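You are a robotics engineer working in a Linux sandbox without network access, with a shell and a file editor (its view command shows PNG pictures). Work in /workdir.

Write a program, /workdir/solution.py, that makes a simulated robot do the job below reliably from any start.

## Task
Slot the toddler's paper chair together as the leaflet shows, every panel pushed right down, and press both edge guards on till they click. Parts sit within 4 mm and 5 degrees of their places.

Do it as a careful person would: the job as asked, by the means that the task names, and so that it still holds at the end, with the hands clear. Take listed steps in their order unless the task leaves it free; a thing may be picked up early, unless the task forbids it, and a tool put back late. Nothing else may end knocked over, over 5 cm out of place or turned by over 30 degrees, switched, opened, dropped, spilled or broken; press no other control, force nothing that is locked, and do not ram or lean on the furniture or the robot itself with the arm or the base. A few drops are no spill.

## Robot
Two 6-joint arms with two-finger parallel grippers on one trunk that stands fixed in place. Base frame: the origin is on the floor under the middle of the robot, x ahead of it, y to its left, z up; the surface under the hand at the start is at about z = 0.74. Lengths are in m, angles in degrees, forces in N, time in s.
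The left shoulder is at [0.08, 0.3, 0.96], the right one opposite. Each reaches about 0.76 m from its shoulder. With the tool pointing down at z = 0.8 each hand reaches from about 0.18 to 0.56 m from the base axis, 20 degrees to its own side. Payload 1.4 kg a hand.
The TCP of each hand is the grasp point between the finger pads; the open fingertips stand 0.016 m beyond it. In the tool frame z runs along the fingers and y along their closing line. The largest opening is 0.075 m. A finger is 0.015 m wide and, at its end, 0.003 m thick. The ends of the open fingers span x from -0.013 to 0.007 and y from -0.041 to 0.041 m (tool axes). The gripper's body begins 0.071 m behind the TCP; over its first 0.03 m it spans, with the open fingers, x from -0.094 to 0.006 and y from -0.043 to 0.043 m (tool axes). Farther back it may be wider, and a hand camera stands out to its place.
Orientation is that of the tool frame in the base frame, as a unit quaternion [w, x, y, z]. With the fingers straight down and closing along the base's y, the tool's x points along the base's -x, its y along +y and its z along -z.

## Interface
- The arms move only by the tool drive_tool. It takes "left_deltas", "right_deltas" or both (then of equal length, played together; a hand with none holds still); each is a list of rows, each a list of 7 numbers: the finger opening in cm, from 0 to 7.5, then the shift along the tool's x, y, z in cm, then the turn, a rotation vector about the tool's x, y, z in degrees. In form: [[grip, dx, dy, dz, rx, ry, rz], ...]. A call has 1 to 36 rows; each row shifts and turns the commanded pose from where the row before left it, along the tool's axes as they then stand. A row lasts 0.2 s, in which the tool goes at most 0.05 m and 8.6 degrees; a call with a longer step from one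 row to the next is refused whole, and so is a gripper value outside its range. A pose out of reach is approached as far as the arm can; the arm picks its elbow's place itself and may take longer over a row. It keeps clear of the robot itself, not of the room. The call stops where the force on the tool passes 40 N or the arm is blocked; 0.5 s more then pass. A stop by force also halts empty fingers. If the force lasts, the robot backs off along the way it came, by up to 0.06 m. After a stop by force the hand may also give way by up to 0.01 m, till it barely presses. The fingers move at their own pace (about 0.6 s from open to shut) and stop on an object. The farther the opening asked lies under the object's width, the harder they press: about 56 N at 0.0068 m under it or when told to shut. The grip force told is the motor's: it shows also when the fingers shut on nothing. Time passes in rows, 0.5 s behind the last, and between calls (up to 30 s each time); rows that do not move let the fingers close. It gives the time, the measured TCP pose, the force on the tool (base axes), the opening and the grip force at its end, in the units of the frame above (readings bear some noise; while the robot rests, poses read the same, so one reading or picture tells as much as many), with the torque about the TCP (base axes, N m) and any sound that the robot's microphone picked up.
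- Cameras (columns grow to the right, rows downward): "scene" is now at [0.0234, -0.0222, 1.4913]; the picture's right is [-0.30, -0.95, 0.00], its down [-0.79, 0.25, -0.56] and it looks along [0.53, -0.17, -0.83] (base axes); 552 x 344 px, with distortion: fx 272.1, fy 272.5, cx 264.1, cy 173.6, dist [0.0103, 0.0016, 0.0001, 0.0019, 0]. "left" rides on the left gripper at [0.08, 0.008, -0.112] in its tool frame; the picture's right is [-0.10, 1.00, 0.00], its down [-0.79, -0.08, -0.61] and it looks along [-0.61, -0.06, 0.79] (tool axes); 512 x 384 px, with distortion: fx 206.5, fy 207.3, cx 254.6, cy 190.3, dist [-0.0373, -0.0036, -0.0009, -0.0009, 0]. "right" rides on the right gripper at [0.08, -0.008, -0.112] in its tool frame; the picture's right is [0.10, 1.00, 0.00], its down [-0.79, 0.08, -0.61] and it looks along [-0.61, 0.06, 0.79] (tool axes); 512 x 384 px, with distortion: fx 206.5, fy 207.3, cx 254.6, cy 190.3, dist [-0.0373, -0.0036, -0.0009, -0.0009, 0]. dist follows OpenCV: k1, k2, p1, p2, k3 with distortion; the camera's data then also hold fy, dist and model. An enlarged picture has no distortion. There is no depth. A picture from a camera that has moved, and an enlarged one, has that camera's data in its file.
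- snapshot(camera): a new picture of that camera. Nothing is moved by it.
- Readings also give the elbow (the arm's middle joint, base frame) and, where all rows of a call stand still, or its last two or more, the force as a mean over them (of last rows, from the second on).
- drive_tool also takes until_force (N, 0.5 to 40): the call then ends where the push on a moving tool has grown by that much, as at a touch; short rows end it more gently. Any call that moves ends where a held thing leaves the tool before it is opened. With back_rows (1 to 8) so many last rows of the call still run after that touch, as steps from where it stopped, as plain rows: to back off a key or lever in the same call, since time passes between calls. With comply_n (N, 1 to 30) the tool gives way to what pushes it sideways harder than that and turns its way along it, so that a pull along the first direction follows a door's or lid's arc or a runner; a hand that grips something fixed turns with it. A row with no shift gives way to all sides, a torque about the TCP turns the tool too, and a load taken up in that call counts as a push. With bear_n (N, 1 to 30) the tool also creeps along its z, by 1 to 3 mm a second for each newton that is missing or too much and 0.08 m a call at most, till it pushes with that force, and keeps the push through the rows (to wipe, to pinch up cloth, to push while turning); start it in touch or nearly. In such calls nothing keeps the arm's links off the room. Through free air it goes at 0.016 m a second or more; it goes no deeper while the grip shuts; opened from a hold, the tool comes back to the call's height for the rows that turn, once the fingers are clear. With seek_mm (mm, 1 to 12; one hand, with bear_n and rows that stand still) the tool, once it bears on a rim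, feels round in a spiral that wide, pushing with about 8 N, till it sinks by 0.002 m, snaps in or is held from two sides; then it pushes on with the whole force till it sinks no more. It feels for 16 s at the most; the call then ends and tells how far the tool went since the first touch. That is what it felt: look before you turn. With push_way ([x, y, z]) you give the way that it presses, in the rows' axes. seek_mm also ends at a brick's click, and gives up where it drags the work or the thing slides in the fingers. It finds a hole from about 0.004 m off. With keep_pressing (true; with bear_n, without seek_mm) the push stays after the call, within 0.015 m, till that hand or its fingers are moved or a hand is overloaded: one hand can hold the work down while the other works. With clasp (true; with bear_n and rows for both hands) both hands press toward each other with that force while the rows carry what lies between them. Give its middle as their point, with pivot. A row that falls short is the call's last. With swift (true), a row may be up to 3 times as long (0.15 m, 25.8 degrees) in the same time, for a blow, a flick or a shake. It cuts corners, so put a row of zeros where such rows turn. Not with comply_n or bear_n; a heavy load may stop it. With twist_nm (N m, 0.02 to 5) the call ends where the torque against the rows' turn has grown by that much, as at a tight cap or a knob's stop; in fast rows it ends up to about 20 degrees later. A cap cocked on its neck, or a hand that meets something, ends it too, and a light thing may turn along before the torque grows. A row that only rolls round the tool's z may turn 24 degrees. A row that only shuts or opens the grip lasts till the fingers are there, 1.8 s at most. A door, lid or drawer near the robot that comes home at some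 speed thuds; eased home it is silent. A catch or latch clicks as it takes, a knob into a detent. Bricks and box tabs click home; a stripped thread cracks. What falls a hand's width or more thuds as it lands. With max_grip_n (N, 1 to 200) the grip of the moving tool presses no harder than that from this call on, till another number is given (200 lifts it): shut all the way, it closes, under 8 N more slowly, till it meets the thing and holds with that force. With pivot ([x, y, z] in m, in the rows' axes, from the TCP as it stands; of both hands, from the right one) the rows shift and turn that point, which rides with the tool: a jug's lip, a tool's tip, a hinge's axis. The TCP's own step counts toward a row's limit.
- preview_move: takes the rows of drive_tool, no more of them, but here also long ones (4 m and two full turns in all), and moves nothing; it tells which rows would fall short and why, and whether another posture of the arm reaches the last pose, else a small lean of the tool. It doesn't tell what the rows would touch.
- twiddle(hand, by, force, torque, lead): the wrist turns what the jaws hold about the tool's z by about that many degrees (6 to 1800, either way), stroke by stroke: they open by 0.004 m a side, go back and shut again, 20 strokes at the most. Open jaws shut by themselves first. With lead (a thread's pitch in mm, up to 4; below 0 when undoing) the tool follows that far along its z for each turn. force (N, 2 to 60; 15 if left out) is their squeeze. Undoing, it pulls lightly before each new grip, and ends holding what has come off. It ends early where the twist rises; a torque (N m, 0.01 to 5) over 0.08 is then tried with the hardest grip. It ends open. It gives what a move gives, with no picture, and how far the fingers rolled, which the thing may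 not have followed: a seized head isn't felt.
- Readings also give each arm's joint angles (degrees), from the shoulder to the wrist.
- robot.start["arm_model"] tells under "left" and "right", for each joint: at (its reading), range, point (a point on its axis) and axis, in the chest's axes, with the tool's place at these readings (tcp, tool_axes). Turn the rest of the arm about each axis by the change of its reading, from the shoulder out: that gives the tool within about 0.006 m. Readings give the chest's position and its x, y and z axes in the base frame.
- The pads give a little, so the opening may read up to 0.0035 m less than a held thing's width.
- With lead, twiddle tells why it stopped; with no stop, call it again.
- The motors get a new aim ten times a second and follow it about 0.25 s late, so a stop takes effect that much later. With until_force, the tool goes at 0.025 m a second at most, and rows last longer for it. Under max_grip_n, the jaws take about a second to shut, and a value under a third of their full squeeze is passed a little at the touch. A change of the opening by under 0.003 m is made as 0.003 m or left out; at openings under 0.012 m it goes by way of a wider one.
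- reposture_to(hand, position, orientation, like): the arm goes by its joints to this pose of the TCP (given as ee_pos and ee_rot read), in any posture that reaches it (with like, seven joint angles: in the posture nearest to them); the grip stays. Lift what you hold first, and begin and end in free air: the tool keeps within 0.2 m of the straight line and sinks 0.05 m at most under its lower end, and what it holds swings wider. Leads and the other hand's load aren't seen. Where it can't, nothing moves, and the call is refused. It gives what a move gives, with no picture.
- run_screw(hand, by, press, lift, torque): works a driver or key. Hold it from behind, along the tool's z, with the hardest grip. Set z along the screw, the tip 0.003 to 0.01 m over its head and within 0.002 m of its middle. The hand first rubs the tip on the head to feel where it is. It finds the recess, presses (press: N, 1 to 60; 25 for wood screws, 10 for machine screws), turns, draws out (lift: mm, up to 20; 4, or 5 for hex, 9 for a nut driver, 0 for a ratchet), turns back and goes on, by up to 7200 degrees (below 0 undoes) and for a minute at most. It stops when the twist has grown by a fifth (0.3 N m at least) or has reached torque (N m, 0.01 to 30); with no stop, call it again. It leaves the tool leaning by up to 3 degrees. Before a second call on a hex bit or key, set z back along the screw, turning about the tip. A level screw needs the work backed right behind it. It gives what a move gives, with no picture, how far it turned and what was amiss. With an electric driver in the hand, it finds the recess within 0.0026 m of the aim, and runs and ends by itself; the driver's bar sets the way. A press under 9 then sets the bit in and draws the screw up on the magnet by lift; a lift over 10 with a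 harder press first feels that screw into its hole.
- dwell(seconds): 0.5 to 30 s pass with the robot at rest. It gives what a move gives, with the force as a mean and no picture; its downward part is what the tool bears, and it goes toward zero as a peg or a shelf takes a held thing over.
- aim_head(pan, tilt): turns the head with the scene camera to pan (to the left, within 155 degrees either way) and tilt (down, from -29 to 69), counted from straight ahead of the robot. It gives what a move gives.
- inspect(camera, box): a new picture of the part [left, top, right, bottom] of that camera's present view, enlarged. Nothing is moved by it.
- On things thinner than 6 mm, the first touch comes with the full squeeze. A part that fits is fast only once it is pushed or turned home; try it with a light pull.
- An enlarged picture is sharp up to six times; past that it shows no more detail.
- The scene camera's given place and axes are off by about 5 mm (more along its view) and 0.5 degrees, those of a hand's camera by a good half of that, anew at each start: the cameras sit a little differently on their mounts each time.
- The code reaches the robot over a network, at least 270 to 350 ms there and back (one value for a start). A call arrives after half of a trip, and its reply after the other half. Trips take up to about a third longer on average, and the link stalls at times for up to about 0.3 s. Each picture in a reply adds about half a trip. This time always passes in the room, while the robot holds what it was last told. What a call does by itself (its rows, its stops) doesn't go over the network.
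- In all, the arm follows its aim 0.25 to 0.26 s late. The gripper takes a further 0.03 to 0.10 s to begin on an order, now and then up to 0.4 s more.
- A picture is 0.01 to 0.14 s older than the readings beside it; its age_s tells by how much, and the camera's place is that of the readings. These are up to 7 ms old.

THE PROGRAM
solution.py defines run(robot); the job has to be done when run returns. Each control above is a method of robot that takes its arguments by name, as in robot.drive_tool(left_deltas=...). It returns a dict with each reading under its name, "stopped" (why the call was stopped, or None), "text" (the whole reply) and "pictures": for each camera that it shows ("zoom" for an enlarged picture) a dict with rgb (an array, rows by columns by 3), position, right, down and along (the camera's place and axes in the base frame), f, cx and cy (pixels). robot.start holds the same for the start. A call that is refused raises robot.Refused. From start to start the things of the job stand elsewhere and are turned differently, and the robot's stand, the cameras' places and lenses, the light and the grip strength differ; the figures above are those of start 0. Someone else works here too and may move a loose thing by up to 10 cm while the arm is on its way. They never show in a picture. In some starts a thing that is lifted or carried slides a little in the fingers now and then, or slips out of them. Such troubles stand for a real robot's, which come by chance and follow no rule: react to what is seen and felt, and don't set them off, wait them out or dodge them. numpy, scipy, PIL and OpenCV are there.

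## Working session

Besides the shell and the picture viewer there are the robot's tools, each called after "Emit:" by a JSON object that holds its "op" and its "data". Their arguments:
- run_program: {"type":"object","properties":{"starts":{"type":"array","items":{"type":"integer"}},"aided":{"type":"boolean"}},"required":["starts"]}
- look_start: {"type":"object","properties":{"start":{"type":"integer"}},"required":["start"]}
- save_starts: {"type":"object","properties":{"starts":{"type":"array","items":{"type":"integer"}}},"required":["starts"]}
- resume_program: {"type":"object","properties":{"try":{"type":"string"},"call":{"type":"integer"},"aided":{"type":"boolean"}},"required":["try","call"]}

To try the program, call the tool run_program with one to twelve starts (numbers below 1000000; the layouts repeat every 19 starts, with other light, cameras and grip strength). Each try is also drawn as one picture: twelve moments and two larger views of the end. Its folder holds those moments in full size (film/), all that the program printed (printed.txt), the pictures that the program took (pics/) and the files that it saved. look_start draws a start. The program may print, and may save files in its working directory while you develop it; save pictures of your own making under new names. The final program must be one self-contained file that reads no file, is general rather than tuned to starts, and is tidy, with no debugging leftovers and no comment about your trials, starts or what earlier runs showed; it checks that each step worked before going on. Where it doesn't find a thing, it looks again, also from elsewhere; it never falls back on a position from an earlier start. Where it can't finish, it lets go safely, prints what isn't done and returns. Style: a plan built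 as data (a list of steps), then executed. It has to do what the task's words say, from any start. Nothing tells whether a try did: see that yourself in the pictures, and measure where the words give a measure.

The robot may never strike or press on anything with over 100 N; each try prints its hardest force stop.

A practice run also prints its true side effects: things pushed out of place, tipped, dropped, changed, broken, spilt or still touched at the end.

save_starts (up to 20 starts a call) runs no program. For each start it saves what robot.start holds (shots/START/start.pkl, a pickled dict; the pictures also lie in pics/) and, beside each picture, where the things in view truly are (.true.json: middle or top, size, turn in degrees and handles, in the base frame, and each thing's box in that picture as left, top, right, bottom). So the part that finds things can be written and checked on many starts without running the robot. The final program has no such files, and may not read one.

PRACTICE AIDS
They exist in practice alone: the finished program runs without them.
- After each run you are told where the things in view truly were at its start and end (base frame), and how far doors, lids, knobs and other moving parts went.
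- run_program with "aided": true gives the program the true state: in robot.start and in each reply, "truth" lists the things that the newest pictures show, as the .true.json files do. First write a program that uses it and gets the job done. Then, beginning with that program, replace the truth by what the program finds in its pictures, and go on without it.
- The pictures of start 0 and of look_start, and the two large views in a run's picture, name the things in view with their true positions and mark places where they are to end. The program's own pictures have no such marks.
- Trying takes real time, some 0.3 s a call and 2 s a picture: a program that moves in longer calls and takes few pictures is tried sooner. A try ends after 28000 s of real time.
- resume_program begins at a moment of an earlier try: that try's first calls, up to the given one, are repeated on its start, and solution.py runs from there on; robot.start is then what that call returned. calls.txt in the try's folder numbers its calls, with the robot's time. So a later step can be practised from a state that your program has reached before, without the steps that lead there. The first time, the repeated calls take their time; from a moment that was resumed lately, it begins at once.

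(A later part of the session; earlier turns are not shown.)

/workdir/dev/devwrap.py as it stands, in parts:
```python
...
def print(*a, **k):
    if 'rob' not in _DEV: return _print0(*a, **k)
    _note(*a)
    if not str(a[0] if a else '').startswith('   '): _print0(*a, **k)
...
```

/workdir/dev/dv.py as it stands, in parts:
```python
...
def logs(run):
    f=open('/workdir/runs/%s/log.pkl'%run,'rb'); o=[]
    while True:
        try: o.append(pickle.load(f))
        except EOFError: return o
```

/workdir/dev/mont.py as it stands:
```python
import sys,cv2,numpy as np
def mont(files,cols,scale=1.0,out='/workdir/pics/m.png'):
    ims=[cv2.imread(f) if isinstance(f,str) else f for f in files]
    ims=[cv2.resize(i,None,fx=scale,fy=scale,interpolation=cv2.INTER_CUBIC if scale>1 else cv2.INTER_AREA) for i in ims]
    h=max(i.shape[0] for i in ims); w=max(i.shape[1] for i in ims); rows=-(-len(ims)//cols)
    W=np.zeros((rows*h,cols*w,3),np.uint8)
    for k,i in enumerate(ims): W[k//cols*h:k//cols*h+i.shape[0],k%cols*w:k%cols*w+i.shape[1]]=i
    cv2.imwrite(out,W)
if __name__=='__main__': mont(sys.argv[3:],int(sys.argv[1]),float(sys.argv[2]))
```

```bash
cd /workdir/runs
for s in 52 39; do echo "=== $s"; sed -n '/#### 10/,$p' 014_start$s/notes.txt | cut -c1-190 | grep -v "fits" | head -75; done
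```

```text
=== 52
   #### 10 green slat
   edge grip 12.0 [0. 0. 0.] [-0.16  0.93 -0.34]
obs 339 l hand 1.1 1.6 -1.9 0.1 -0.2 -0.4 | hold  | all 0.84/637 0.88/504 part 0.82/102 0.94/90 | fr -0.2 -0.3
obs 343 l hand -0.3 -0.4 0.7 0.1 -0.1 0.0 | hold  | all 0.83/562 0.89/487 part 0.81/89 0.94/85 | fr -0.1 -0.0
obs 350 l hand 0.4 -0.3 -0.3 0.0 -0.0 0.1 | hold 0.9 2.0 0.9 0.1 -0.4 0.1 | all 0.85/591 0.85/300 part 0.78/36 0.80/109 | fr -0.5 0.2 
obs 353 l hand -0.2 -0.3 0.6 -0.2 0.2 0.1 | hold -0.3 -0.6 1.5 -0.2 0.4 -0.0 | all 0.85/540 0.92/191 part 0.89/35 0.93/103 | fr 0.4 0.9 -
obs 356 r hand -4.4 2.0 -0.9 -0.2 -1.1 -0.4 | hold  | all 0.85/401 0.92/210 part 0.90/81 0.92/83 | fr 0.1 -0.7 
obs 360 r hand -0.1 -0.7 0.8 0.1 -0.0 -0.0 | hold  | all 0.88/361 0.91/169 part 0.97/72 0.93/58 | fr 0.1 0.0 0
obs 368 r hand -0.8 -0.6 0.0 -0.0 -0.0 -0.1 | hold -1.3 5.2 0.4 -1.0 0.1 -0.2 | all 0.88/216 0.86/207 part 0.98/46 0.83/66 | fr -0.0 -0.3
obs 371 r hand -4.1 0.0 1.7 0.3 0.1 0.1 | hold -0.3 -0.1 0.1 -0.2 -0.1 -0.1 | all 0.88/91 0.86/633 part 0.98/44 0.78/60 | fr 0.1 -0.0 
obs 374 r hand 1.8 -0.7 -0.8 -0.1 0.1 -0.2 | hold -0.7 -0.1 0.3 0.3 -0.0 0.2 | all 0.84/70 0.86/592 part 0.98/45 0.80/59 | fr 0.1 0.1 -
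   lowered 49 [-0.2  0.3 51.7  0.1  0.1 -0. ]
   lowered 22 [-0.4  0.2 23.2  0.3  0.1  0. ]
   loose [-1.2  0.1 16.2  0.  -0.1  0.1]
obs 383 r hand -0.3 0.9 -0.3 -0.5 -0.1 -0.3 | hold  | all 0.86/176 0.85/507 part 0.00/0 0.00/0 | fr 0.0 0.0 0
   seated 0.82 [-0.2 -0.   0.1 -0.1 -0.   0. ]
== checkpoint 10 call 383 clock 538.1 10:21:10
   #### 11 yellow slat
   edge grip 12.0 [ 0.    -0.003  0.001] [ 0.    0.98 -0.17]
obs 387 l hand -0.1 0.3 0.1 -0.1 -0.0 -0.1 | hold  | all 0.84/585 0.84/517 part 0.83/102 0.75/116 | fr 0.1 0.0 0
obs 390 l hand 0.0 -0.1 -0.1 0.0 0.0 0.0 | hold  | all 0.82/526 0.85/506 part 0.83/89 0.77/111 | fr 0.0 -0.0 
obs 395 l hand 0.6 -0.2 -0.3 -0.0 -0.0 -0.1 | hold 1.6 1.9 1.5 0.2 -0.3 0.0 | all 0.85/584 0.86/267 part 0.86/35 0.77/108 | fr -0.0 -0.0
obs 398 l hand -0.3 -0.2 0.5 -0.1 0.0 0.1 | hold -1.0 -0.2 -0.2 0.1 0.2 -0.0 | all 0.81/636 0.90/231 part 0.86/35 0.95/103 | fr -0.3 0.9 
obs 401 r hand -0.1 0.1 -0.6 -0.3 0.3 -0.2 | hold  | all 0.68/377 0.93/253 part 0.88/59 0.94/99 | fr -0.0 -0.5
obs 404 r hand 0.9 -0.2 0.1 0.1 -0.0 -0.1 | hold  | all 0.75/326 0.91/249 part 0.92/59 0.93/95 | fr 0.0 -0.2 
obs 414 r hand -0.6 0.8 0.3 0.1 -0.0 0.4 | hold 0.7 5.2 1.5 -1.0 -0.0 -0.4 | all 0.88/210 0.91/301 part 0.93/29 0.84/85 | fr -0.0 -0.3
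obs 417 r hand 1.7 -0.2 -2.1 -0.3 -0.1 -0.4 | hold -1.0 -0.4 -0.2 0.4 0.1 0.0 | all 0.83/144 0.86/678 part 1.00/29 0.91/75 | fr 0.0 0.2 -
obs 421 r hand 0.1 0.4 -0.1 -0.1 -0.1 -0.0 | hold -0.2 0.3 0.0 -0.0 0.1 0.0 | all 0.79/135 0.87/677 part 1.00/29 0.92/76 | fr 0.2 0.1 -
   lowered 49 [-0.9  1.7 51.9  0.   0.3  0.1]
   lowered 22 [ 0.6  0.1 23.6  0.3  0.6  0.2]
   loose [ 0.4  0.3 13.6 -0.5 -0.5 -0.1]
obs 428 r hand -0.5 0.6 0.0 -0.2 0.1 0.2 | hold  | all 0.85/208 0.84/667 part 0.00/0 0.00/0 | fr -0.4 -0.5
   seated 0.92 [ 0.2  0.1 -0.  -0.2  0.  -0. ]
== checkpoint 11 call 428 clock 610.5 10:25:39
   #### 12 red slat
   edge grip 12.0 [ 0.    -0.003  0.001] [ 0.    0.98 -0.17]
obs 432 l hand 0.4 1.0 0.3 0.1 0.0 -0.1 | hold  | all 0.84/444 0.82/326 part 0.82/92 0.73/114 | fr 0.1 0.0 0
obs 435 l hand -0.0 0.2 0.4 0.1 -0.0 0.0 | hold  | all 0.84/412 0.83/321 part 0.89/79 0.73/109 | fr -0.0 0.0 
obs 441 l hand -0.5 -1.6 -0.1 0.1 0.0 0.2 | hold 0.0 2.3 1.1 0.2 -0.1 0.0 | all 0.85/434 0.90/192 part 0.75/36 0.77/108 | fr -0.4 -0.4
obs 444 l hand 0.1 -0.0 -0.2 -0.0 -0.0 -0.0 | hold -0.6 -0.6 -0.7 -0.2 -0.2 -0.1 | all 0.84/629 0.96/253 part 0.91/35 0.96/103 | fr 0.0 1.2 0
obs 447 r hand -1.2 0.2 0.0 -0.1 -0.1 0.1 | hold  | all 0.76/356 0.95/266 part 0.95/58 0.96/96 | fr 0.0 -0.5 
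obs 450 r hand 1.7 -0.1 -0.3 0.1 0.2 -0.0 | hold  | all 0.77/327 0.95/257 part 0.92/59 0.97/93 | fr 0.1 -0.1 
obs 458 r hand 0.0 0.2 0.1 0.1 0.0 0.1 | hold 0.2 5.0 1.2 -0.9 -0.1 -0.0 | all 0.88/213 0.92/330 part 0.97/31 0.82/85 | fr -0.1 -0.3
obs 461 r hand 0.8 -1.4 1.2 0.6 0.0 -0.4 | hold -1.5 -0.4 -0.2 -0.1 0.4 -0.1 | all 0.75/179 0.89/888 part 1.00/29 0.86/59 | fr 0.2 0.3 0
obs 467 r hand -0.2 -0.7 0.5 0.3 -0.0 0.0 | hold -0.2 0.4 -0.7 0.0 -0.5 0.0 | all 0.74/159 0.88/874 part 1.00/30 0.85/62 | fr -0.2 0.1 
   lowered 71 [ 0.2 -0.9 77.3  0.4  0.2  0. ]
   lowered 44 [ 0.  -0.4 49.7  0.6  0.5  0.1]
call 474 drive_tool ['heard: thud']
   loose [ 0.6 -0.2 15.3 -0.2 -0.3 -0.2]
obs 478 r hand -1.2 0.4 0.4 -0.3 -0.5 -0.2 | hold  | all 0.57/247 0.81/783 part 0.00/0 0.00/0 | fr 0.4 -0.6 
   seated 0.34 [ -2.6   1.9 -17.1  -0.9   0.1   0.4]
red slat: the red slat is not in its place
red slat: the stand is not found
red slat: the stand is not found
gave up on the red slat
 line 1083, in find_furniture
    views.append(self.find(self.stand, np.arange(0.26, 0.7, 0.01), self.frame.T[1, 3] + np.arange(0.22, 0.5, 0.006),
                 ~~~~~~~~~^^^^^^^^^^^^^^^^^^^^^^^^^^^^^^^^^^^^^^^^^^^^^^^^^^^^^^^^^^^^^^^^^^^^^^^^^^^^^^^^^^^^^^^^^^
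                           np.arange(-27, 28, 3)))
                           ^^^^^^^^^^^^^^^^^^^^^^
  File "solution.py", line 1078, in find
    raise Trouble(f"the {body.name} is not found")
<run_path>.Trouble: the stand is not found

TRUE in place 10 worst 1.2 ; off: ['k slat [235   5   3] 5 90', ' guard [-74 347  15] -2 90', ' guard [-77 292  15] -10 90']
=== 39
   #### 10 green slat
   edge grip 12.0 [0. 0. 0.] [ 0.    0.94 -0.34]
obs 373 l hand -0.0 1.1 -1.4 -0.1 -0.3 -0.3 | hold  | all 0.81/463 0.88/579 part 0.85/74 0.97/114 | fr 0.6 -0.7 
obs 376 l hand 0.5 0.1 -0.2 -0.0 -0.1 -0.1 | hold  | all 0.85/382 0.87/529 part 0.93/55 0.95/101 | fr -0.2 -0.0
obs 381 l hand 0.1 -0.2 -0.3 0.0 0.0 0.0 | hold -0.7 0.6 1.2 0.0 0.2 -0.1 | all 0.84/348 0.88/313 part 0.81/47 0.76/98 | fr 0.2 0.3 -
obs 384 l hand 0.4 1.8 -0.2 -0.3 0.2 0.3 | hold 0.3 -0.0 0.1 0.0 0.0 -0.0 | all 0.78/595 0.82/292 part 0.75/44 0.94/17 | fr -0.3 0.8 
obs 387 r hand -0.1 -1.7 -3.0 0.2 -0.5 -0.4 | hold  | all 0.79/449 0.81/235 part 0.97/78 1.00/18 | fr -0.2 0.0 
obs 391 r hand 0.7 -0.5 0.4 0.1 0.0 -0.2 | hold  | all 0.83/377 0.84/171 part 0.89/81 1.00/18 | fr 0.1 0.3 0
obs 402 r hand -0.9 -1.3 -0.7 0.1 -0.4 -0.2 | hold -1.5 -2.4 -0.1 0.2 -0.7 0.3 | all 0.83/239 0.86/629 part 0.89/53 0.79/91 | fr 0.1 -0.8 
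obs 405 r hand -3.4 -4.3 -0.2 0.2 -0.1 -0.7 | hold -0.2 0.1 0.1 -0.0 -0.3 -0.1 | all 0.86/111 0.85/776 part 0.92/52 0.70/54 | fr 0.1 0.1 -
obs 409 r hand -0.8 -0.7 0.8 0.1 -0.1 -0.0 | hold 0.3 0.0 -0.3 -0.2 0.3 -0.1 | all 0.77/84 0.84/712 part 0.90/51 0.65/55 | fr 0.0 -0.1 
   lowered 49 [ 0.4 -1.1 46.8 -0.5 -0.2 -0.3]
   lowered 22 [ 1.9  2.4 34.8  2.4  1.1 -0.7]
   loose [ 0.5 -0.7  7.2 -1.2 -0.5  0.3]
obs 416 r hand -0.6 0.8 0.2 -0.6 -0.2 0.2 | hold  | all 0.70/179 0.82/574 part 0.00/0 0.00/0 | fr 0.2 0.6 0
   seated 0.82 [-0.8  1.2  0.4 -0.   0.3 -0.1]
== checkpoint 10 call 416 clock 623.7 10:26:43
   #### 11 yellow slat
   edge grip 12.0 [ 0.    -0.003  0.001] [ 0.    0.98 -0.17]
obs 420 l hand 0.5 0.2 -1.1 -0.1 -0.1 -0.2 | hold  | all 0.84/404 0.83/510 part 0.76/97 0.81/114 | fr 0.2 -0.4 
obs 423 l hand -0.3 -0.2 -0.1 -0.0 -0.0 0.0 | hold  | all 0.83/383 0.82/484 part 0.76/86 0.78/102 | fr 0.0 -0.0 
obs 428 l hand 0.1 0.2 0.3 0.0 -0.0 0.1 | hold 0.7 0.2 1.1 0.1 -0.2 -0.0 | all 0.81/382 0.79/334 part 0.72/36 0.89/93 | fr 0.2 0.0 -
obs 431 l hand -0.4 0.7 -0.1 -0.1 0.2 -0.0 | hold 0.2 0.0 0.2 0.0 -0.1 -0.0 | all 0.77/941 0.85/281 part 0.70/37 0.91/11 | fr -0.3 0.6 
obs 434 r hand -1.6 0.0 -1.2 -0.2 0.1 0.1 | hold  | all 0.80/467 0.81/218 part 0.93/58 1.00/13 | fr 0.0 0.1 0
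obs 438 r hand 1.8 0.0 0.6 0.0 0.4 0.1 | hold  | all 0.80/427 0.80/186 part 0.90/59 1.00/13 | fr -0.0 0.0 
obs 450 r hand -0.6 -0.2 0.3 0.1 -0.3 -0.2 | hold -0.4 -2.2 1.7 0.7 0.0 0.6 | all 0.80/296 0.86/708 part 0.86/36 0.87/99 | fr 0.1 -0.4 
obs 453 r hand -0.7 -1.2 0.6 0.0 -0.1 -0.3 | hold -0.1 0.2 -0.3 -0.1 -0.3 -0.1 | all 0.76/148 0.88/830 part 0.83/36 0.80/61 | fr -0.0 0.1 
obs 457 r hand 0.6 0.1 -0.9 -0.0 0.2 0.1 | hold -5.8 -0.1 -0.9 0.1 -0.2 -0.1 | all 0.78/139 0.89/824 part 0.73/37 0.89/64 | fr 0.1 -0.1 
obs 464 r hand -0.8 0.4 0.3 -0.1 -0.1 -0.0 | hold -0.3 0.3 0.4 -0.1 0.1 0.1 | all 0.77/139 0.89/832 part 0.74/35 0.91/66 | fr 0.0 -0.0 
   lowered 49 [-0.1 -0.  54.5  0.8  0.4  0.3]
   lowered 22 [-0.1  1.  25.6  0.8  0.4  0.1]
   loose [ 0.2 -0.4 16.2 -0.2 -0.3 -0.2]
obs 473 r hand 0.2 1.0 -0.1 -0.0 0.4 -0.2 | hold  | all 0.82/214 0.82/815 part 0.00/0 0.00/0 | fr 0.2 -0.1 
   seated 0.88 [ 0.6  1.3 -0.2 -0.4  0.  -0.2]
== checkpoint 11 call 473 clock 706.4 10:31:28
   #### 12 red slat
   edge grip 12.0 [ 0.    -0.003  0.001] [ 0.    0.98 -0.17]
obs 477 l hand 0.2 0.1 0.3 0.1 -0.0 -0.1 | hold  | all 0.82/362 0.88/329 part 0.84/100 0.85/114 | fr 0.6 -0.2 
obs 480 l hand -0.3 -0.3 0.2 0.1 -0.0 0.1 | hold  | all 0.81/342 0.87/320 part 0.79/86 0.82/105 | fr -0.1 -0.3
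obs 487 l hand 0.6 -0.7 -0.2 0.0 0.0 0.0 | hold -0.2 0.0 0.7 0.1 -0.2 -0.1 | all 0.86/275 0.89/205 part 0.81/36 0.81/103 | fr -0.5 -0.5
obs 490 l hand 0.1 0.0 -0.2 -0.0 0.0 -0.0 | hold 0.0 0.2 0.1 0.0 -0.1 0.0 | all 0.79/881 0.83/277 part 0.69/36 0.87/15 | fr -0.3 1.3 
obs 493 r hand -0.8 0.2 -0.6 -0.1 -0.0 0.0 | hold  | all 0.81/443 0.81/210 part 0.97/59 0.80/15 | fr 0.1 0.1 0
obs 497 r hand -0.0 -0.3 0.1 0.1 0.1 0.1 | hold  | all 0.81/403 0.82/191 part 0.90/59 0.73/15 | fr -0.0 0.1 
obs 507 r hand -0.0 0.0 0.2 0.0 0.0 -0.1 | hold -0.7 -2.3 1.3 0.1 0.1 0.6 | all 0.85/290 0.88/733 part 0.86/36 0.83/101 | fr 0.0 -0.4 
obs 510 r hand 1.8 -1.7 2.3 0.7 -0.2 -0.4 | hold -1.7 0.0 -1.8 -0.2 0.2 0.1 | all 0.75/177 0.89/1063 part 0.87/38 0.98/61 | fr -0.1 0.3 
obs 515 r hand 0.8 -0.0 0.3 0.2 0.1 0.1 | hold -1.3 0.1 0.8 0.9 -0.8 -0.2 | all 0.72/167 0.89/1034 part 0.89/36 1.00/58 | fr 0.1 -0.1 
   lowered 71 [ 1.   0.1 74.8  0.3  0.1 -0.1]
   lowered 44 [-0.7 -0.3 47.5  0.4  0.1 -0. ]
   loose [ 0.4 -0.2 18.8  0.3  0.2  0. ]
obs 524 r hand -0.2 0.6 -0.1 -0.2 -0.2 -0.3 | hold  | all 0.54/260 0.86/961 part 0.00/0 0.00/0 | fr -0.0 -0.1
   seated 0.44 [ 0.  -0.  -0.7  0.1  0.1 -0. ]
red slat: the red slat is not in its place
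red slat: the red slat is not found
red slat: the red slat is not found
gave up on the red slat
== checkpoint 12 call 535 clock 794.6 10:36:50
   #### 13 guard
   guard 0.84 [0.42  0.262 0.758] 177 [0. 0. 1.]
   guard 0.84 [0.417 0.214 0.758] 177 [0. 0. 1.]
   move left 0.013 [ 0.34 -0.   -0.94] [-0.115 -0.03   0.168] 0 [ 0. -0.  1.] 6.5
obs 541 l hand -1.3 2.2 -0.6 0.2 -0.6 -0.1 | hold  | all 0.83/334 0.85/317 part 0.69/70 0.88/48 | fr -0.5 -0.4
obs 546 l hand -0.0 0.2 0.3 -0.0 -0.1 -0.0 | hold  | all 0.85/372 0.85/315 part 0.64/70 0.84/51 | fr -0.1 -0.1
obs 554 l hand -0.3 0.3 1.2 0.3 -0.2 0.0 | hold -0.2 -0.6 -0.2 -0.1 0.0 0.0 | all 0.85/337 0.96/78 part 0.64/45 0.00/0 | fr 0.5 0.2 0
obs 558 l hand -0.5 0.2 -0.6 -0.0 -0.1 0.2 | hold 0.5 -0.5 0.3 -0.0 0.1 -0.1 | all 0.84/287 1.00/66 part 0.83/53 0.00/0 | fr -0.1 0.3 
   guard 0.88 [0.42  0.262 0.758] 177 [0. 0. 1.]
   guard 0.78 [ 0.304 -0.117  0.908] -176 [0. 0. 1.]
   move right 0.013 [-0.77  0.   -0.64] [ 0.131 -0.12   0.338] -180 [-0.  0.  1.] 4.2
obs 573 r hand -1.7 -0.4 -4.4 0.4 -0.3 -0.3 | hold  | all 0.67/936 0.93/210 part 0.85/97 0.00/0 | fr -0.1 -0.1
obs 579 r hand -0.0 -0.1 -0.0 0.0 -0.0 0.0 | hold  | all 0.59/915 0.93/211 part 0.87/89 0.00/0 | fr 0.0 0.0 -
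obs 591 r hand -2.2 1.9 0.6 -0.2 0.4 -0.2 | hold 2.4 -2.6 -1.1 -1.0 -3.7 -0.1 | all 0.77/101 0.73/160 part 0.74/58 0.23/13 | fr 1.0 -0.5 
obs 599 r hand -0.0 0.1 -0.7 0.2 0.5 0.1 | hold -0.3 -0.7 0.1 -0.2 -1.1 0.4 | all 0.80/156 0.76/172 part 0.64/53 0.40/5 | fr -0.1 -0.0
obs 607 r hand -0.1 -2.3 -0.4 0.1 0.3 0.1 | hold 0.1 0.1 0.1 0.1 -0.5 -0.0 | all 0.72/157 0.76/178 part 0.34/50 0.00/0 | fr -0.0 0.1 
guard: the guard is not where it was
   guard 0.88 [0.42  0.263 0.758] 177 [0. 0. 1.]
   move right 0.013 [-0.87  0.   -0.5 ] [ 0.131 -0.12   0.338] -180 [-0.  0.  1.] 4.6
```

```bash
cd /workdir/dev; cat t3.py; ls ../runs/014_start52/film | head -20; ls ../runs/014_start52/pics | grep png | tail -12 | tr '\n' ' '; sed -n '466,480p' ../runs/014_start52/calls.txt | cut -c1-200; python3 - <<'E'
from dv import *
for l in logs('014_start52'):
    if 467<=l[0]<=477 and l[1]=='drive_tool':
        r=l[3]; d=np.array(l[2]['right_deltas']); print(l[0],len(d),d[0,0].round(2),d[:,1:].sum(0).round(1),r['right_ee_pos'],r['right_opening'],r['right_gripper_force'],r['right_contact_force'])
E
python3 t3.py 1.4 014_start52:467 014_start52:478
```

```text
from dv import *
ims=[]
for a in sys.argv[2:]:
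    r,n=a.split(':'); t0=time.process_time(); cell,hand,views=refit(r,int(n)); print(round(time.process_time()-t0,1))
    ims+=[draw(v,cell.things,s=float(sys.argv[1])) for v in views]
mont(ims,2 if float(sys.argv[1])>1.1 else 4)
00_0s.png
01_45s.png
02_76s.png
03_105s.png
04_162s.png
05_204s.png
06_282s.png
07_352s.png
08_484s.png
09_599s.png
10_710s.png
11_715s.png
532_zoom.png 533_zoom.png 534_zoom.png 535_zoom.png 536_zoom.png 537_scene.png 538_zoom.png 539_zoom.png 540_zoom.png 541_zoom.png 542_zoom.png 543_scene.png 466 675.9 s snapshot
467 676.3 s inspect
468 678.1 s drive_tool
469 679.1 s drive_tool
470 680.1 s drive_tool
471 681.1 s drive_tool
472 682.2 s drive_tool
473 683.5 s drive_tool
474 685.0 s drive_tool
475 686.6 s drive_tool
476 688.6 s drive_tool
477 688.9 s snapshot
478 689.3 s inspect
479 693.9 s drive_tool
480 699.2 s drive_tool
468 1 0.0 [ 0.   0.1 -0.2 -0.3 -0.3  0.2] [0.5537, 0.0135, 1.1251] 0.0513 26.8 [-0.7, -0.4, -0.6]
469 1 0.0 [ 0.   0.2 -0.2 -0.2 -0.5  0. ] [0.5519, 0.0135, 1.1257] 0.0513 27.2 [1.5, 0.3, 0.4]
470 1 0.0 [ 0.   0.2 -0.  -0.2  0.   0.1] [0.5514, 0.0131, 1.1256] 0.0513 27.2 [0.0, 0.8, -0.8]
471 1 0.0 [ 0.   0.2  0.  -0.3  0.   0.2] [0.5517, 0.0136, 1.128] 0.0513 26.5 [0.8, 0.4, 0.2]
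472 1 0.0 [ 0.  -1.   0.2  0.3  0.1 -0.2] [0.551, 0.0133, 1.1246] 0.0513 26.8 [0.3, -0.1, -1.9]
473 2 0.0 [ 0.1 -3.3  0.6  0.5 -0.1 -0.2] [0.5519, 0.0138, 1.0966] 0.0513 27.1 [-0.2, 0.4, -0.5]
474 1 5.53 [-0. -0.  0.  0. -0.  0.] [0.5521, 0.0138, 1.0958] 0.0554 0.0 [0.6, -0.3, 0.6]
475 4 5.53 [ 0.1 -3.1  0.6  0.6 -0.2 -0.6] [0.5527, 0.0135, 1.0618] 0.0554 0.1 [0.7, 0.3, 1.3]
476 6 5.83 [ 0.1 -0.1 -3.5  0.1  0.  -0. ] [0.5198, 0.0141, 1.062] 0.0583 0.0 [0.2, 0.7, -0.9]
014_start52 467 -0.2 -0.7 0.5 0.3 -0.0 0.0 [array([  0.74, 159.  ]), array([  0.88, 874.  ])]
0.7
014_start52 478 -1.2 0.4 0.4 -0.3 -0.5 -0.2 [array([  0.57, 247.  ]), array([  0.81, 783.  ])]
1.2
```

View /workdir/pics/m.png

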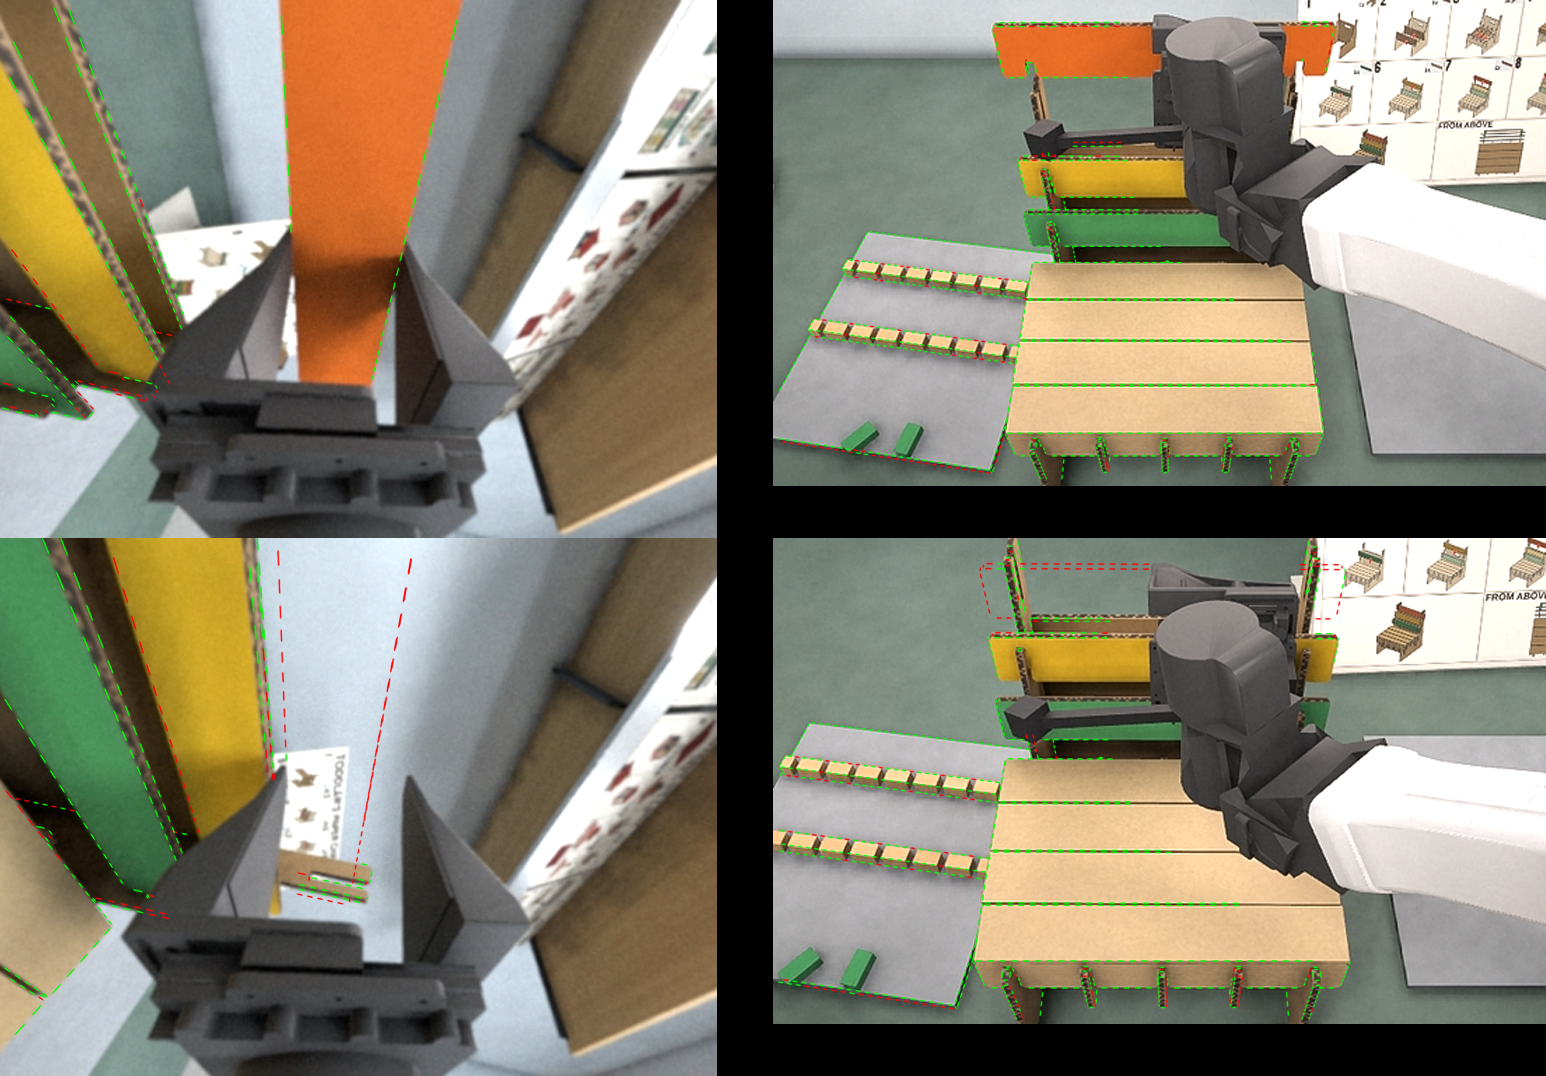

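```bash
cd /workdir/runs; f() { sed -n "/$2/,/$3/p" 014_start$1/notes.txt | grep -v "fits" | grep -v "^obs [0-9]* l hand.*all 0.[789]" | sed 's/| all//; s/| fr.*//' | cut -c1-170 | head -$4; }; echo == 45; f 45 '#### 10' '#### 13' 60; echo == 41;  f 41 '#### 10' '#### 13' 80
```

```text
== 45
   #### 10 green slat
   edge grip 12.0 [0. 0. 0.] [-0.16  0.93 -0.34]
obs 358 r hand -0.8 -0.7 0.2 0.2 -0.6 -0.1 | hold   0.76/405 0.81/209 part 0.95/81 0.89/18 
obs 361 r hand -0.3 -0.3 -0.1 0.1 0.1 0.2 | hold   0.77/364 0.82/208 part 0.90/72 0.89/18 
obs 371 r hand 1.4 0.1 -1.0 -0.3 0.1 -0.6 | hold 0.4 1.1 1.4 0.2 1.2 1.3  0.69/201 0.81/591 part 0.91/46 0.88/72 
obs 374 r hand -1.7 -3.5 1.9 0.5 0.3 -0.6 | hold 0.5 -0.2 0.5 -0.2 -0.2 -0.1  0.86/86 0.84/670 part 0.96/46 0.73/56 
obs 379 r hand -0.6 -0.1 -0.2 -0.0 0.1 0.1 | hold 1.0 0.0 -0.1 0.1 -0.2 -0.1  0.96/57 0.84/615 part 0.96/46 0.80/56 
   lowered 49 [-0.6  0.8 50.8  0.2  0.   0.1]
   lowered 22 [-0.9  0.1 24.1  0.2  0.2  0.1]
   loose [-0.1 -0.4 15.9 -0.3  0.2  0.2]
obs 389 r hand 2.5 1.2 1.0 -0.3 -0.1 -0.6 | hold   0.54/173 0.74/551 part 0.00/0 0.00/0 
   seated 0.81 [-0.7  0.4 15.7 -0.5  0.1 -0.1]
obs 405 l hand 13.4 2.1 5.9 -0.5 1.3 0.1 | hold   0.61/199 0.70/602 part 0.00/0 0.00/0 
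   seated 0.59 [-3.9  5.  -0.9 -7.4  0.1  1.1]
== checkpoint 10 call 405 clock 612.6 10:26:12
   #### 11 yellow slat
   edge grip 12.0 [ 0.    -0.006 -0.   ] [0. 1. 0.]
obs 411 l hand -0.8 0.7 0.0 -0.1 -0.0 -0.1 | hold   0.68/571 0.79/486 part 0.79/68 0.79/99 
obs 416 l hand 0.5 0.2 0.0 0.1 -0.0 -0.0 | hold -0.2 0.6 0.1 -0.4 -0.2 -0.3  0.69/551 0.80/311 part 0.80/46 0.92/96 
obs 419 l hand -1.1 1.7 -2.5 0.5 0.1 0.1 | hold 0.4 -0.5 0.1 -0.2 -0.2 -0.0  0.62/472 0.81/178 part 0.80/45 0.12/8 
obs 422 r hand 0.5 -0.5 0.0 0.2 -0.1 0.2 | hold   0.71/525 0.84/129 part 0.93/61 0.75/12 
obs 426 r hand 0.3 -0.3 0.3 0.1 0.1 0.0 | hold   0.71/489 0.85/137 part 0.83/59 0.75/12 
obs 437 r hand 0.7 -0.7 0.9 0.2 0.2 -0.1 | hold -1.6 1.2 3.2 0.4 0.1 -0.2  0.72/380 0.76/647 part 0.76/33 0.85/102 
obs 440 r hand 12.2 -1.0 -14.4 -0.6 2.3 0.7 | hold 8.2 -2.9 -10.8 0.1 0.0 -0.8  0.58/147 0.82/655 part 0.51/43 0.80/86 
obs 447 r hand 2.8 -2.1 -3.4 -1.4 -0.1 -0.1 | hold 2.1 -1.1 -3.6 -0.4 0.4 0.6  0.59/114 0.78/620 part 0.51/43 0.85/95 
   lowered 49 [-0.9 -0.2 56.   0.4  0.6  0.2]
   lowered 22 [-2.4 -2.  31.8  1.3  1.7  0.3]
   loose [-1.   0.1 34.6  2.6  1.9  0.2]
obs 456 r hand 0.0 0.0 0.0 0.0 0.0 0.0 | hold   0.21/176 0.61/694 part 0.00/0 0.00/0 
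yellow slat: the frame is not where it was
call 458 drive_tool ['heard: thud, thud']
obs 463 r hand 0.0 0.0 0.0 0.0 0.0 0.0 | hold   0.00/0 0.69/1045 part 0.00/0 0.00/0 
   seated 0.42 [ 0.  -0.  -4.2  0.6 -0.7  0. ]
yellow slat: the yellow slat is not in its place
yellow slat: the yellow slat is not found
gave up on the yellow slat
== checkpoint 11 call 469 clock 700.9 10:32:49
   #### 12 red slat
   edge grip 12.0 [ 0.    -0.006 -0.   ] [0. 1. 0.]
obs 483 l hand 1.2 -1.1 -0.3 -0.0 -0.0 -0.2 | hold -0.5 -0.0 -0.0 0.0 0.2 0.1  0.61/470 0.79/135 part 0.84/45 0.92/13 
obs 486 r hand -0.1 -0.6 -0.1 0.0 0.1 -0.2 | hold   0.76/514 0.80/145 part 0.95/59 0.91/11 
obs 490 r hand 0.2 -0.1 -0.0 0.0 0.1 0.1 | hold   0.78/463 0.83/137 part 0.90/60 0.82/11 
obs 499 r hand -2.8 0.6 0.7 0.1 -0.2 0.5 | hold -3.5 0.9 3.3 1.0 0.1 -0.2  0.62/354 0.72/622 part 0.86/35 0.82/102 
obs 502 r hand -5.3 0.6 3.7 0.7 -0.6 -0.3 | hold 1.2 -0.8 -3.0 -0.3 0.3 0.2  0.76/107 0.80/868 part 0.91/34 0.95/79 
obs 509 r hand -1.2 0.2 1.5 0.2 -0.2 -0.3 | hold -0.7 0.3 -0.1 -0.4 0.3 0.0  0.71/118 0.80/855 part 0.85/34 0.95/81 
   lowered 71 [-1.4 -1.8 77.2  0.6  0.4  0. ]
   lowered 44 [ 0.3  0.2 43.3  0.3  0.1  0.3]
   loose [ 0.6 -0.4 17.1  0.2 -0.2 -0. ]
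obs 521 r hand 0.0 0.0 0.0 0.0 0.0 0.0 | hold   0.43/200 0.70/783 part 0.00/0 0.00/0 
red slat: the right hand's camera does not show what it should
obs 528 r hand 0.0 0.0 0.0 0.0 0.0 0.0 | hold   0.00/0 0.71/1143 part 0.00/0 0.00/0 
   seated 0.79 [ 0.6  0.5 17.1  0.7  0.1 -0. ]
   seated 0.64 [ 7.2  2.2 -0.3 -3.2 -0.   0.3]
== checkpoint 12 call 546 clock 831.9 10:39:55
   #### 13 guard
== 41
   #### 10 green slat
   edge grip 12.0 [0. 0. 0.] [-0.16  0.93 -0.34]
obs 320 r hand -2.4 -5.3 3.9 1.3 -0.2 -1.0 | hold   0.87/470 0.80/205 part 0.96/84 0.79/77 
obs 326 r hand 0.7 0.1 -0.4 0.0 0.1 0.0 | hold   0.85/435 0.83/189 part 0.91/75 0.89/61 
obs 336 r hand 0.7 0.5 -1.0 0.1 0.2 0.0 | hold 1.1 -2.7 -0.2 0.9 0.1 -0.2  0.91/237 0.84/237 part 0.93/46 0.87/67 
obs 339 r hand -0.2 0.0 -0.2 -0.1 0.3 -0.1 | hold 0.9 0.5 -0.4 -0.1 0.1 0.0  0.88/92 0.84/671 part 0.95/42 0.78/58 
obs 344 r hand -0.7 0.4 0.6 -0.0 -0.1 -0.1 | hold -0.1 -0.4 -0.2 -0.2 -0.0 0.1  0.96/70 0.85/643 part 0.96/46 0.69/61 
   lowered 49 [-0.2  0.4 50.2 -0.2  0.   0.1]
   lowered 22 [ 0.3  1.  21.3  0.3  0.   0.1]
   loose [ 0.3  0.3 18.4  0.4  0.1  0.1]
obs 352 r hand 1.6 2.3 0.4 0.0 -0.1 -0.0 | hold   0.54/187 0.76/557 part 0.00/0 0.00/0 
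   seated 0.83 [-0.3 -0.1 16.6 -0.3  0.1  0.1]
obs 357 l hand -0.7 -1.2 -2.7 0.3 0.1 0.1 | hold   0.69/209 0.85/625 part 0.00/0 0.00/0 
obs 372 l hand 0.0 0.0 0.0 0.0 0.0 0.0 | hold   0.51/175 0.74/624 part 0.00/0 0.00/0 
green slat: the left hand's camera does not show what it should
obs 379 r hand 0.0 0.0 0.0 0.0 0.0 0.0 | hold   0.00/0 0.75/838 part 0.00/0 0.00/0 
   seated 0.84 [ 0.3  0.3 16.5 -0.2 -0.2 -0. ]
obs 394 l hand 0.0 0.1 0.3 -0.0 -0.0 0.0 | hold   0.53/133 0.81/323 part 0.00/0 0.00/0 
   seated 0.96 [-4.6  1.7 15.5 -3.3 -0.2  0.3]
obs 409 l hand 0.0 0.6 0.4 -0.1 0.0 0.1 | hold   0.64/170 0.82/352 part 0.00/0 0.00/0 
   seated 0.59 [-0.6  0.1 15.5 -0.8 -0.3 -0. ]
green slat: the green slat does not go right down
obs 433 r hand 0.0 0.0 0.0 0.0 0.0 0.0 | hold   0.00/0 0.76/838 part 0.00/0 0.00/0 
   seated 0.84 [ 0.3  0.3 15.7 -0.3 -0.1 -0. ]
obs 454 l hand -0.7 0.7 0.8 -0.1 -0.0 -0.1 | hold   0.53/137 0.81/322 part 0.00/0 0.00/0 
   seated 0.89 [-4.2  1.3 15.2 -3.2 -0.2  0.4]
obs 476 l hand -0.8 0.9 -0.1 -0.0 0.0 -0.0 | hold   0.62/157 0.82/346 part 0.00/0 0.00/0 
   seated 0.74 [-0.5  0.1 15.5 -0.8 -0.2 -0. ]
green slat: the green slat does not go right down
gave up on the green slat
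== checkpoint 10 call 493 clock 700.3 10:32:47
   #### 11 yellow slat
   edge grip 6.5 [0.015 0.    0.   ] [ 0.    0.94 -0.34]
obs 511 r hand -0.8 -1.0 -0.3 -0.1 -0.1 -0.2 | hold   0.89/370 0.91/261 part 0.95/85 0.93/87 
obs 516 r hand 0.1 -0.2 0.0 -0.0 -0.0 -0.1 | hold   0.86/336 0.92/247 part 0.98/85 0.96/71 
obs 525 r hand 1.4 -0.1 -0.2 0.1 0.0 -0.1 | hold 1.4 -2.9 -0.2 1.0 0.1 -0.4  0.85/199 0.87/391 part 0.92/49 0.85/84 
obs 528 r hand 3.1 0.3 2.7 0.3 -0.1 -0.4 | hold -1.9 -0.9 -0.0 0.3 -0.1 0.1  0.88/179 0.87/723 part 0.86/50 0.78/50 
obs 532 r hand 1.5 -0.1 -1.0 0.1 0.2 0.0 | hold -0.2 1.0 0.4 -0.2 -0.6 -0.0  0.93/160 0.86/735 part 0.86/51 0.76/51 
   lowered 49 [-0.7 -0.8 53.7  0.3  0.1  0.2]
   lowered 22 [-1.8  0.1 23.   0.3  0.3  0.1]
   loose [-0.6 -1.2 17.3 -0.3  0.2 -0. ]
obs 543 r hand -1.2 0.3 0.8 -0.2 -0.5 -0.2 | hold   0.63/224 0.79/676 part 0.00/0 0.00/0 
   seated 0.93 [-1.6  0.2 14.2 -5.5 -5.3 -0.8]
   seated 0.72 [-0.3  0.1 -0.  -0.  -0.   0. ]
== checkpoint 11 call 564 clock 806.2 10:39:41
   #### 12 red slat
   edge grip 12.0 [ 0.    -0.003  0.001] [ 0.    0.98 -0.17]
obs 582 r hand -2.4 -0.7 -1.0 -0.1 0.0 -0.2 | hold   0.79/411 0.80/225 part 0.98/61 0.80/90 
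obs 586 r hand 0.2 -0.7 -0.8 -0.0 0.3 -0.0 | hold   0.79/370 0.81/214 part 0.95/61 0.80/86 
obs 595 r hand -0.8 -0.5 0.2 0.0 -0.1 -0.1 | hold -0.2 -1.9 -0.4 0.2 0.2 -0.1  0.79/224 0.82/257 part 0.89/38 0.81/89 
obs 598 r hand 1.1 -2.5 1.2 0.3 0.0 -0.2 | hold -4.5 -0.5 0.7 2.2 0.1 0.1  0.84/188 0.89/787 part 0.92/37 0.82/60 
obs 604 r hand -0.2 -0.1 0.5 0.1 0.1 0.1 | hold -0.0 0.0 -0.1 -0.0 -0.2 -0.0  0.84/176 0.90/803 part 0.97/36 0.77/57 
   lowered 71 [ 1.1 -1.  71.5  0.1 -0.2 -0.2]
   lowered 44 [-0.7 -1.7 51.2  0.8  0.4  0.1]
   loose [-0.2 -0.6 20.4  0.2  0.1  0.1]
obs 612 r hand 1.1 0.3 -0.9 -0.2 -0.0 -0.1 | hold   0.61/277 0.80/764 part 0.00/0 0.00/0 
   seated 0.31 [ 1.8 -1.  15.7 -0.9 -0.3 -0. ]
red slat: the red slat is not in its place
red slat: the red slat is not found
red slat: the red slat is not found
gave up on the red slat
== checkpoint 12 call 626 clock 896.9 10:45:14
   #### 13 guard
```

```bash
cd /workdir/dev; python3 t3.py 1.4 014_start41:336 014_start41:344 014_start41:352
```

```text
014_start41 336 0.7 0.5 -1.0 0.1 0.2 0.0 [array([  0.91, 237.  ]), array([  0.84, 237.  ])]
0.8
014_start41 344 -0.7 0.4 0.6 -0.0 -0.1 -0.1 [array([ 0.96, 70.  ]), array([  0.85, 643.  ])]
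0.7
014_start41 352 1.6 2.3 0.4 0.0 -0.1 -0.0 [array([  0.54, 187.  ]), array([  0.76, 557.  ])]
1.1
```

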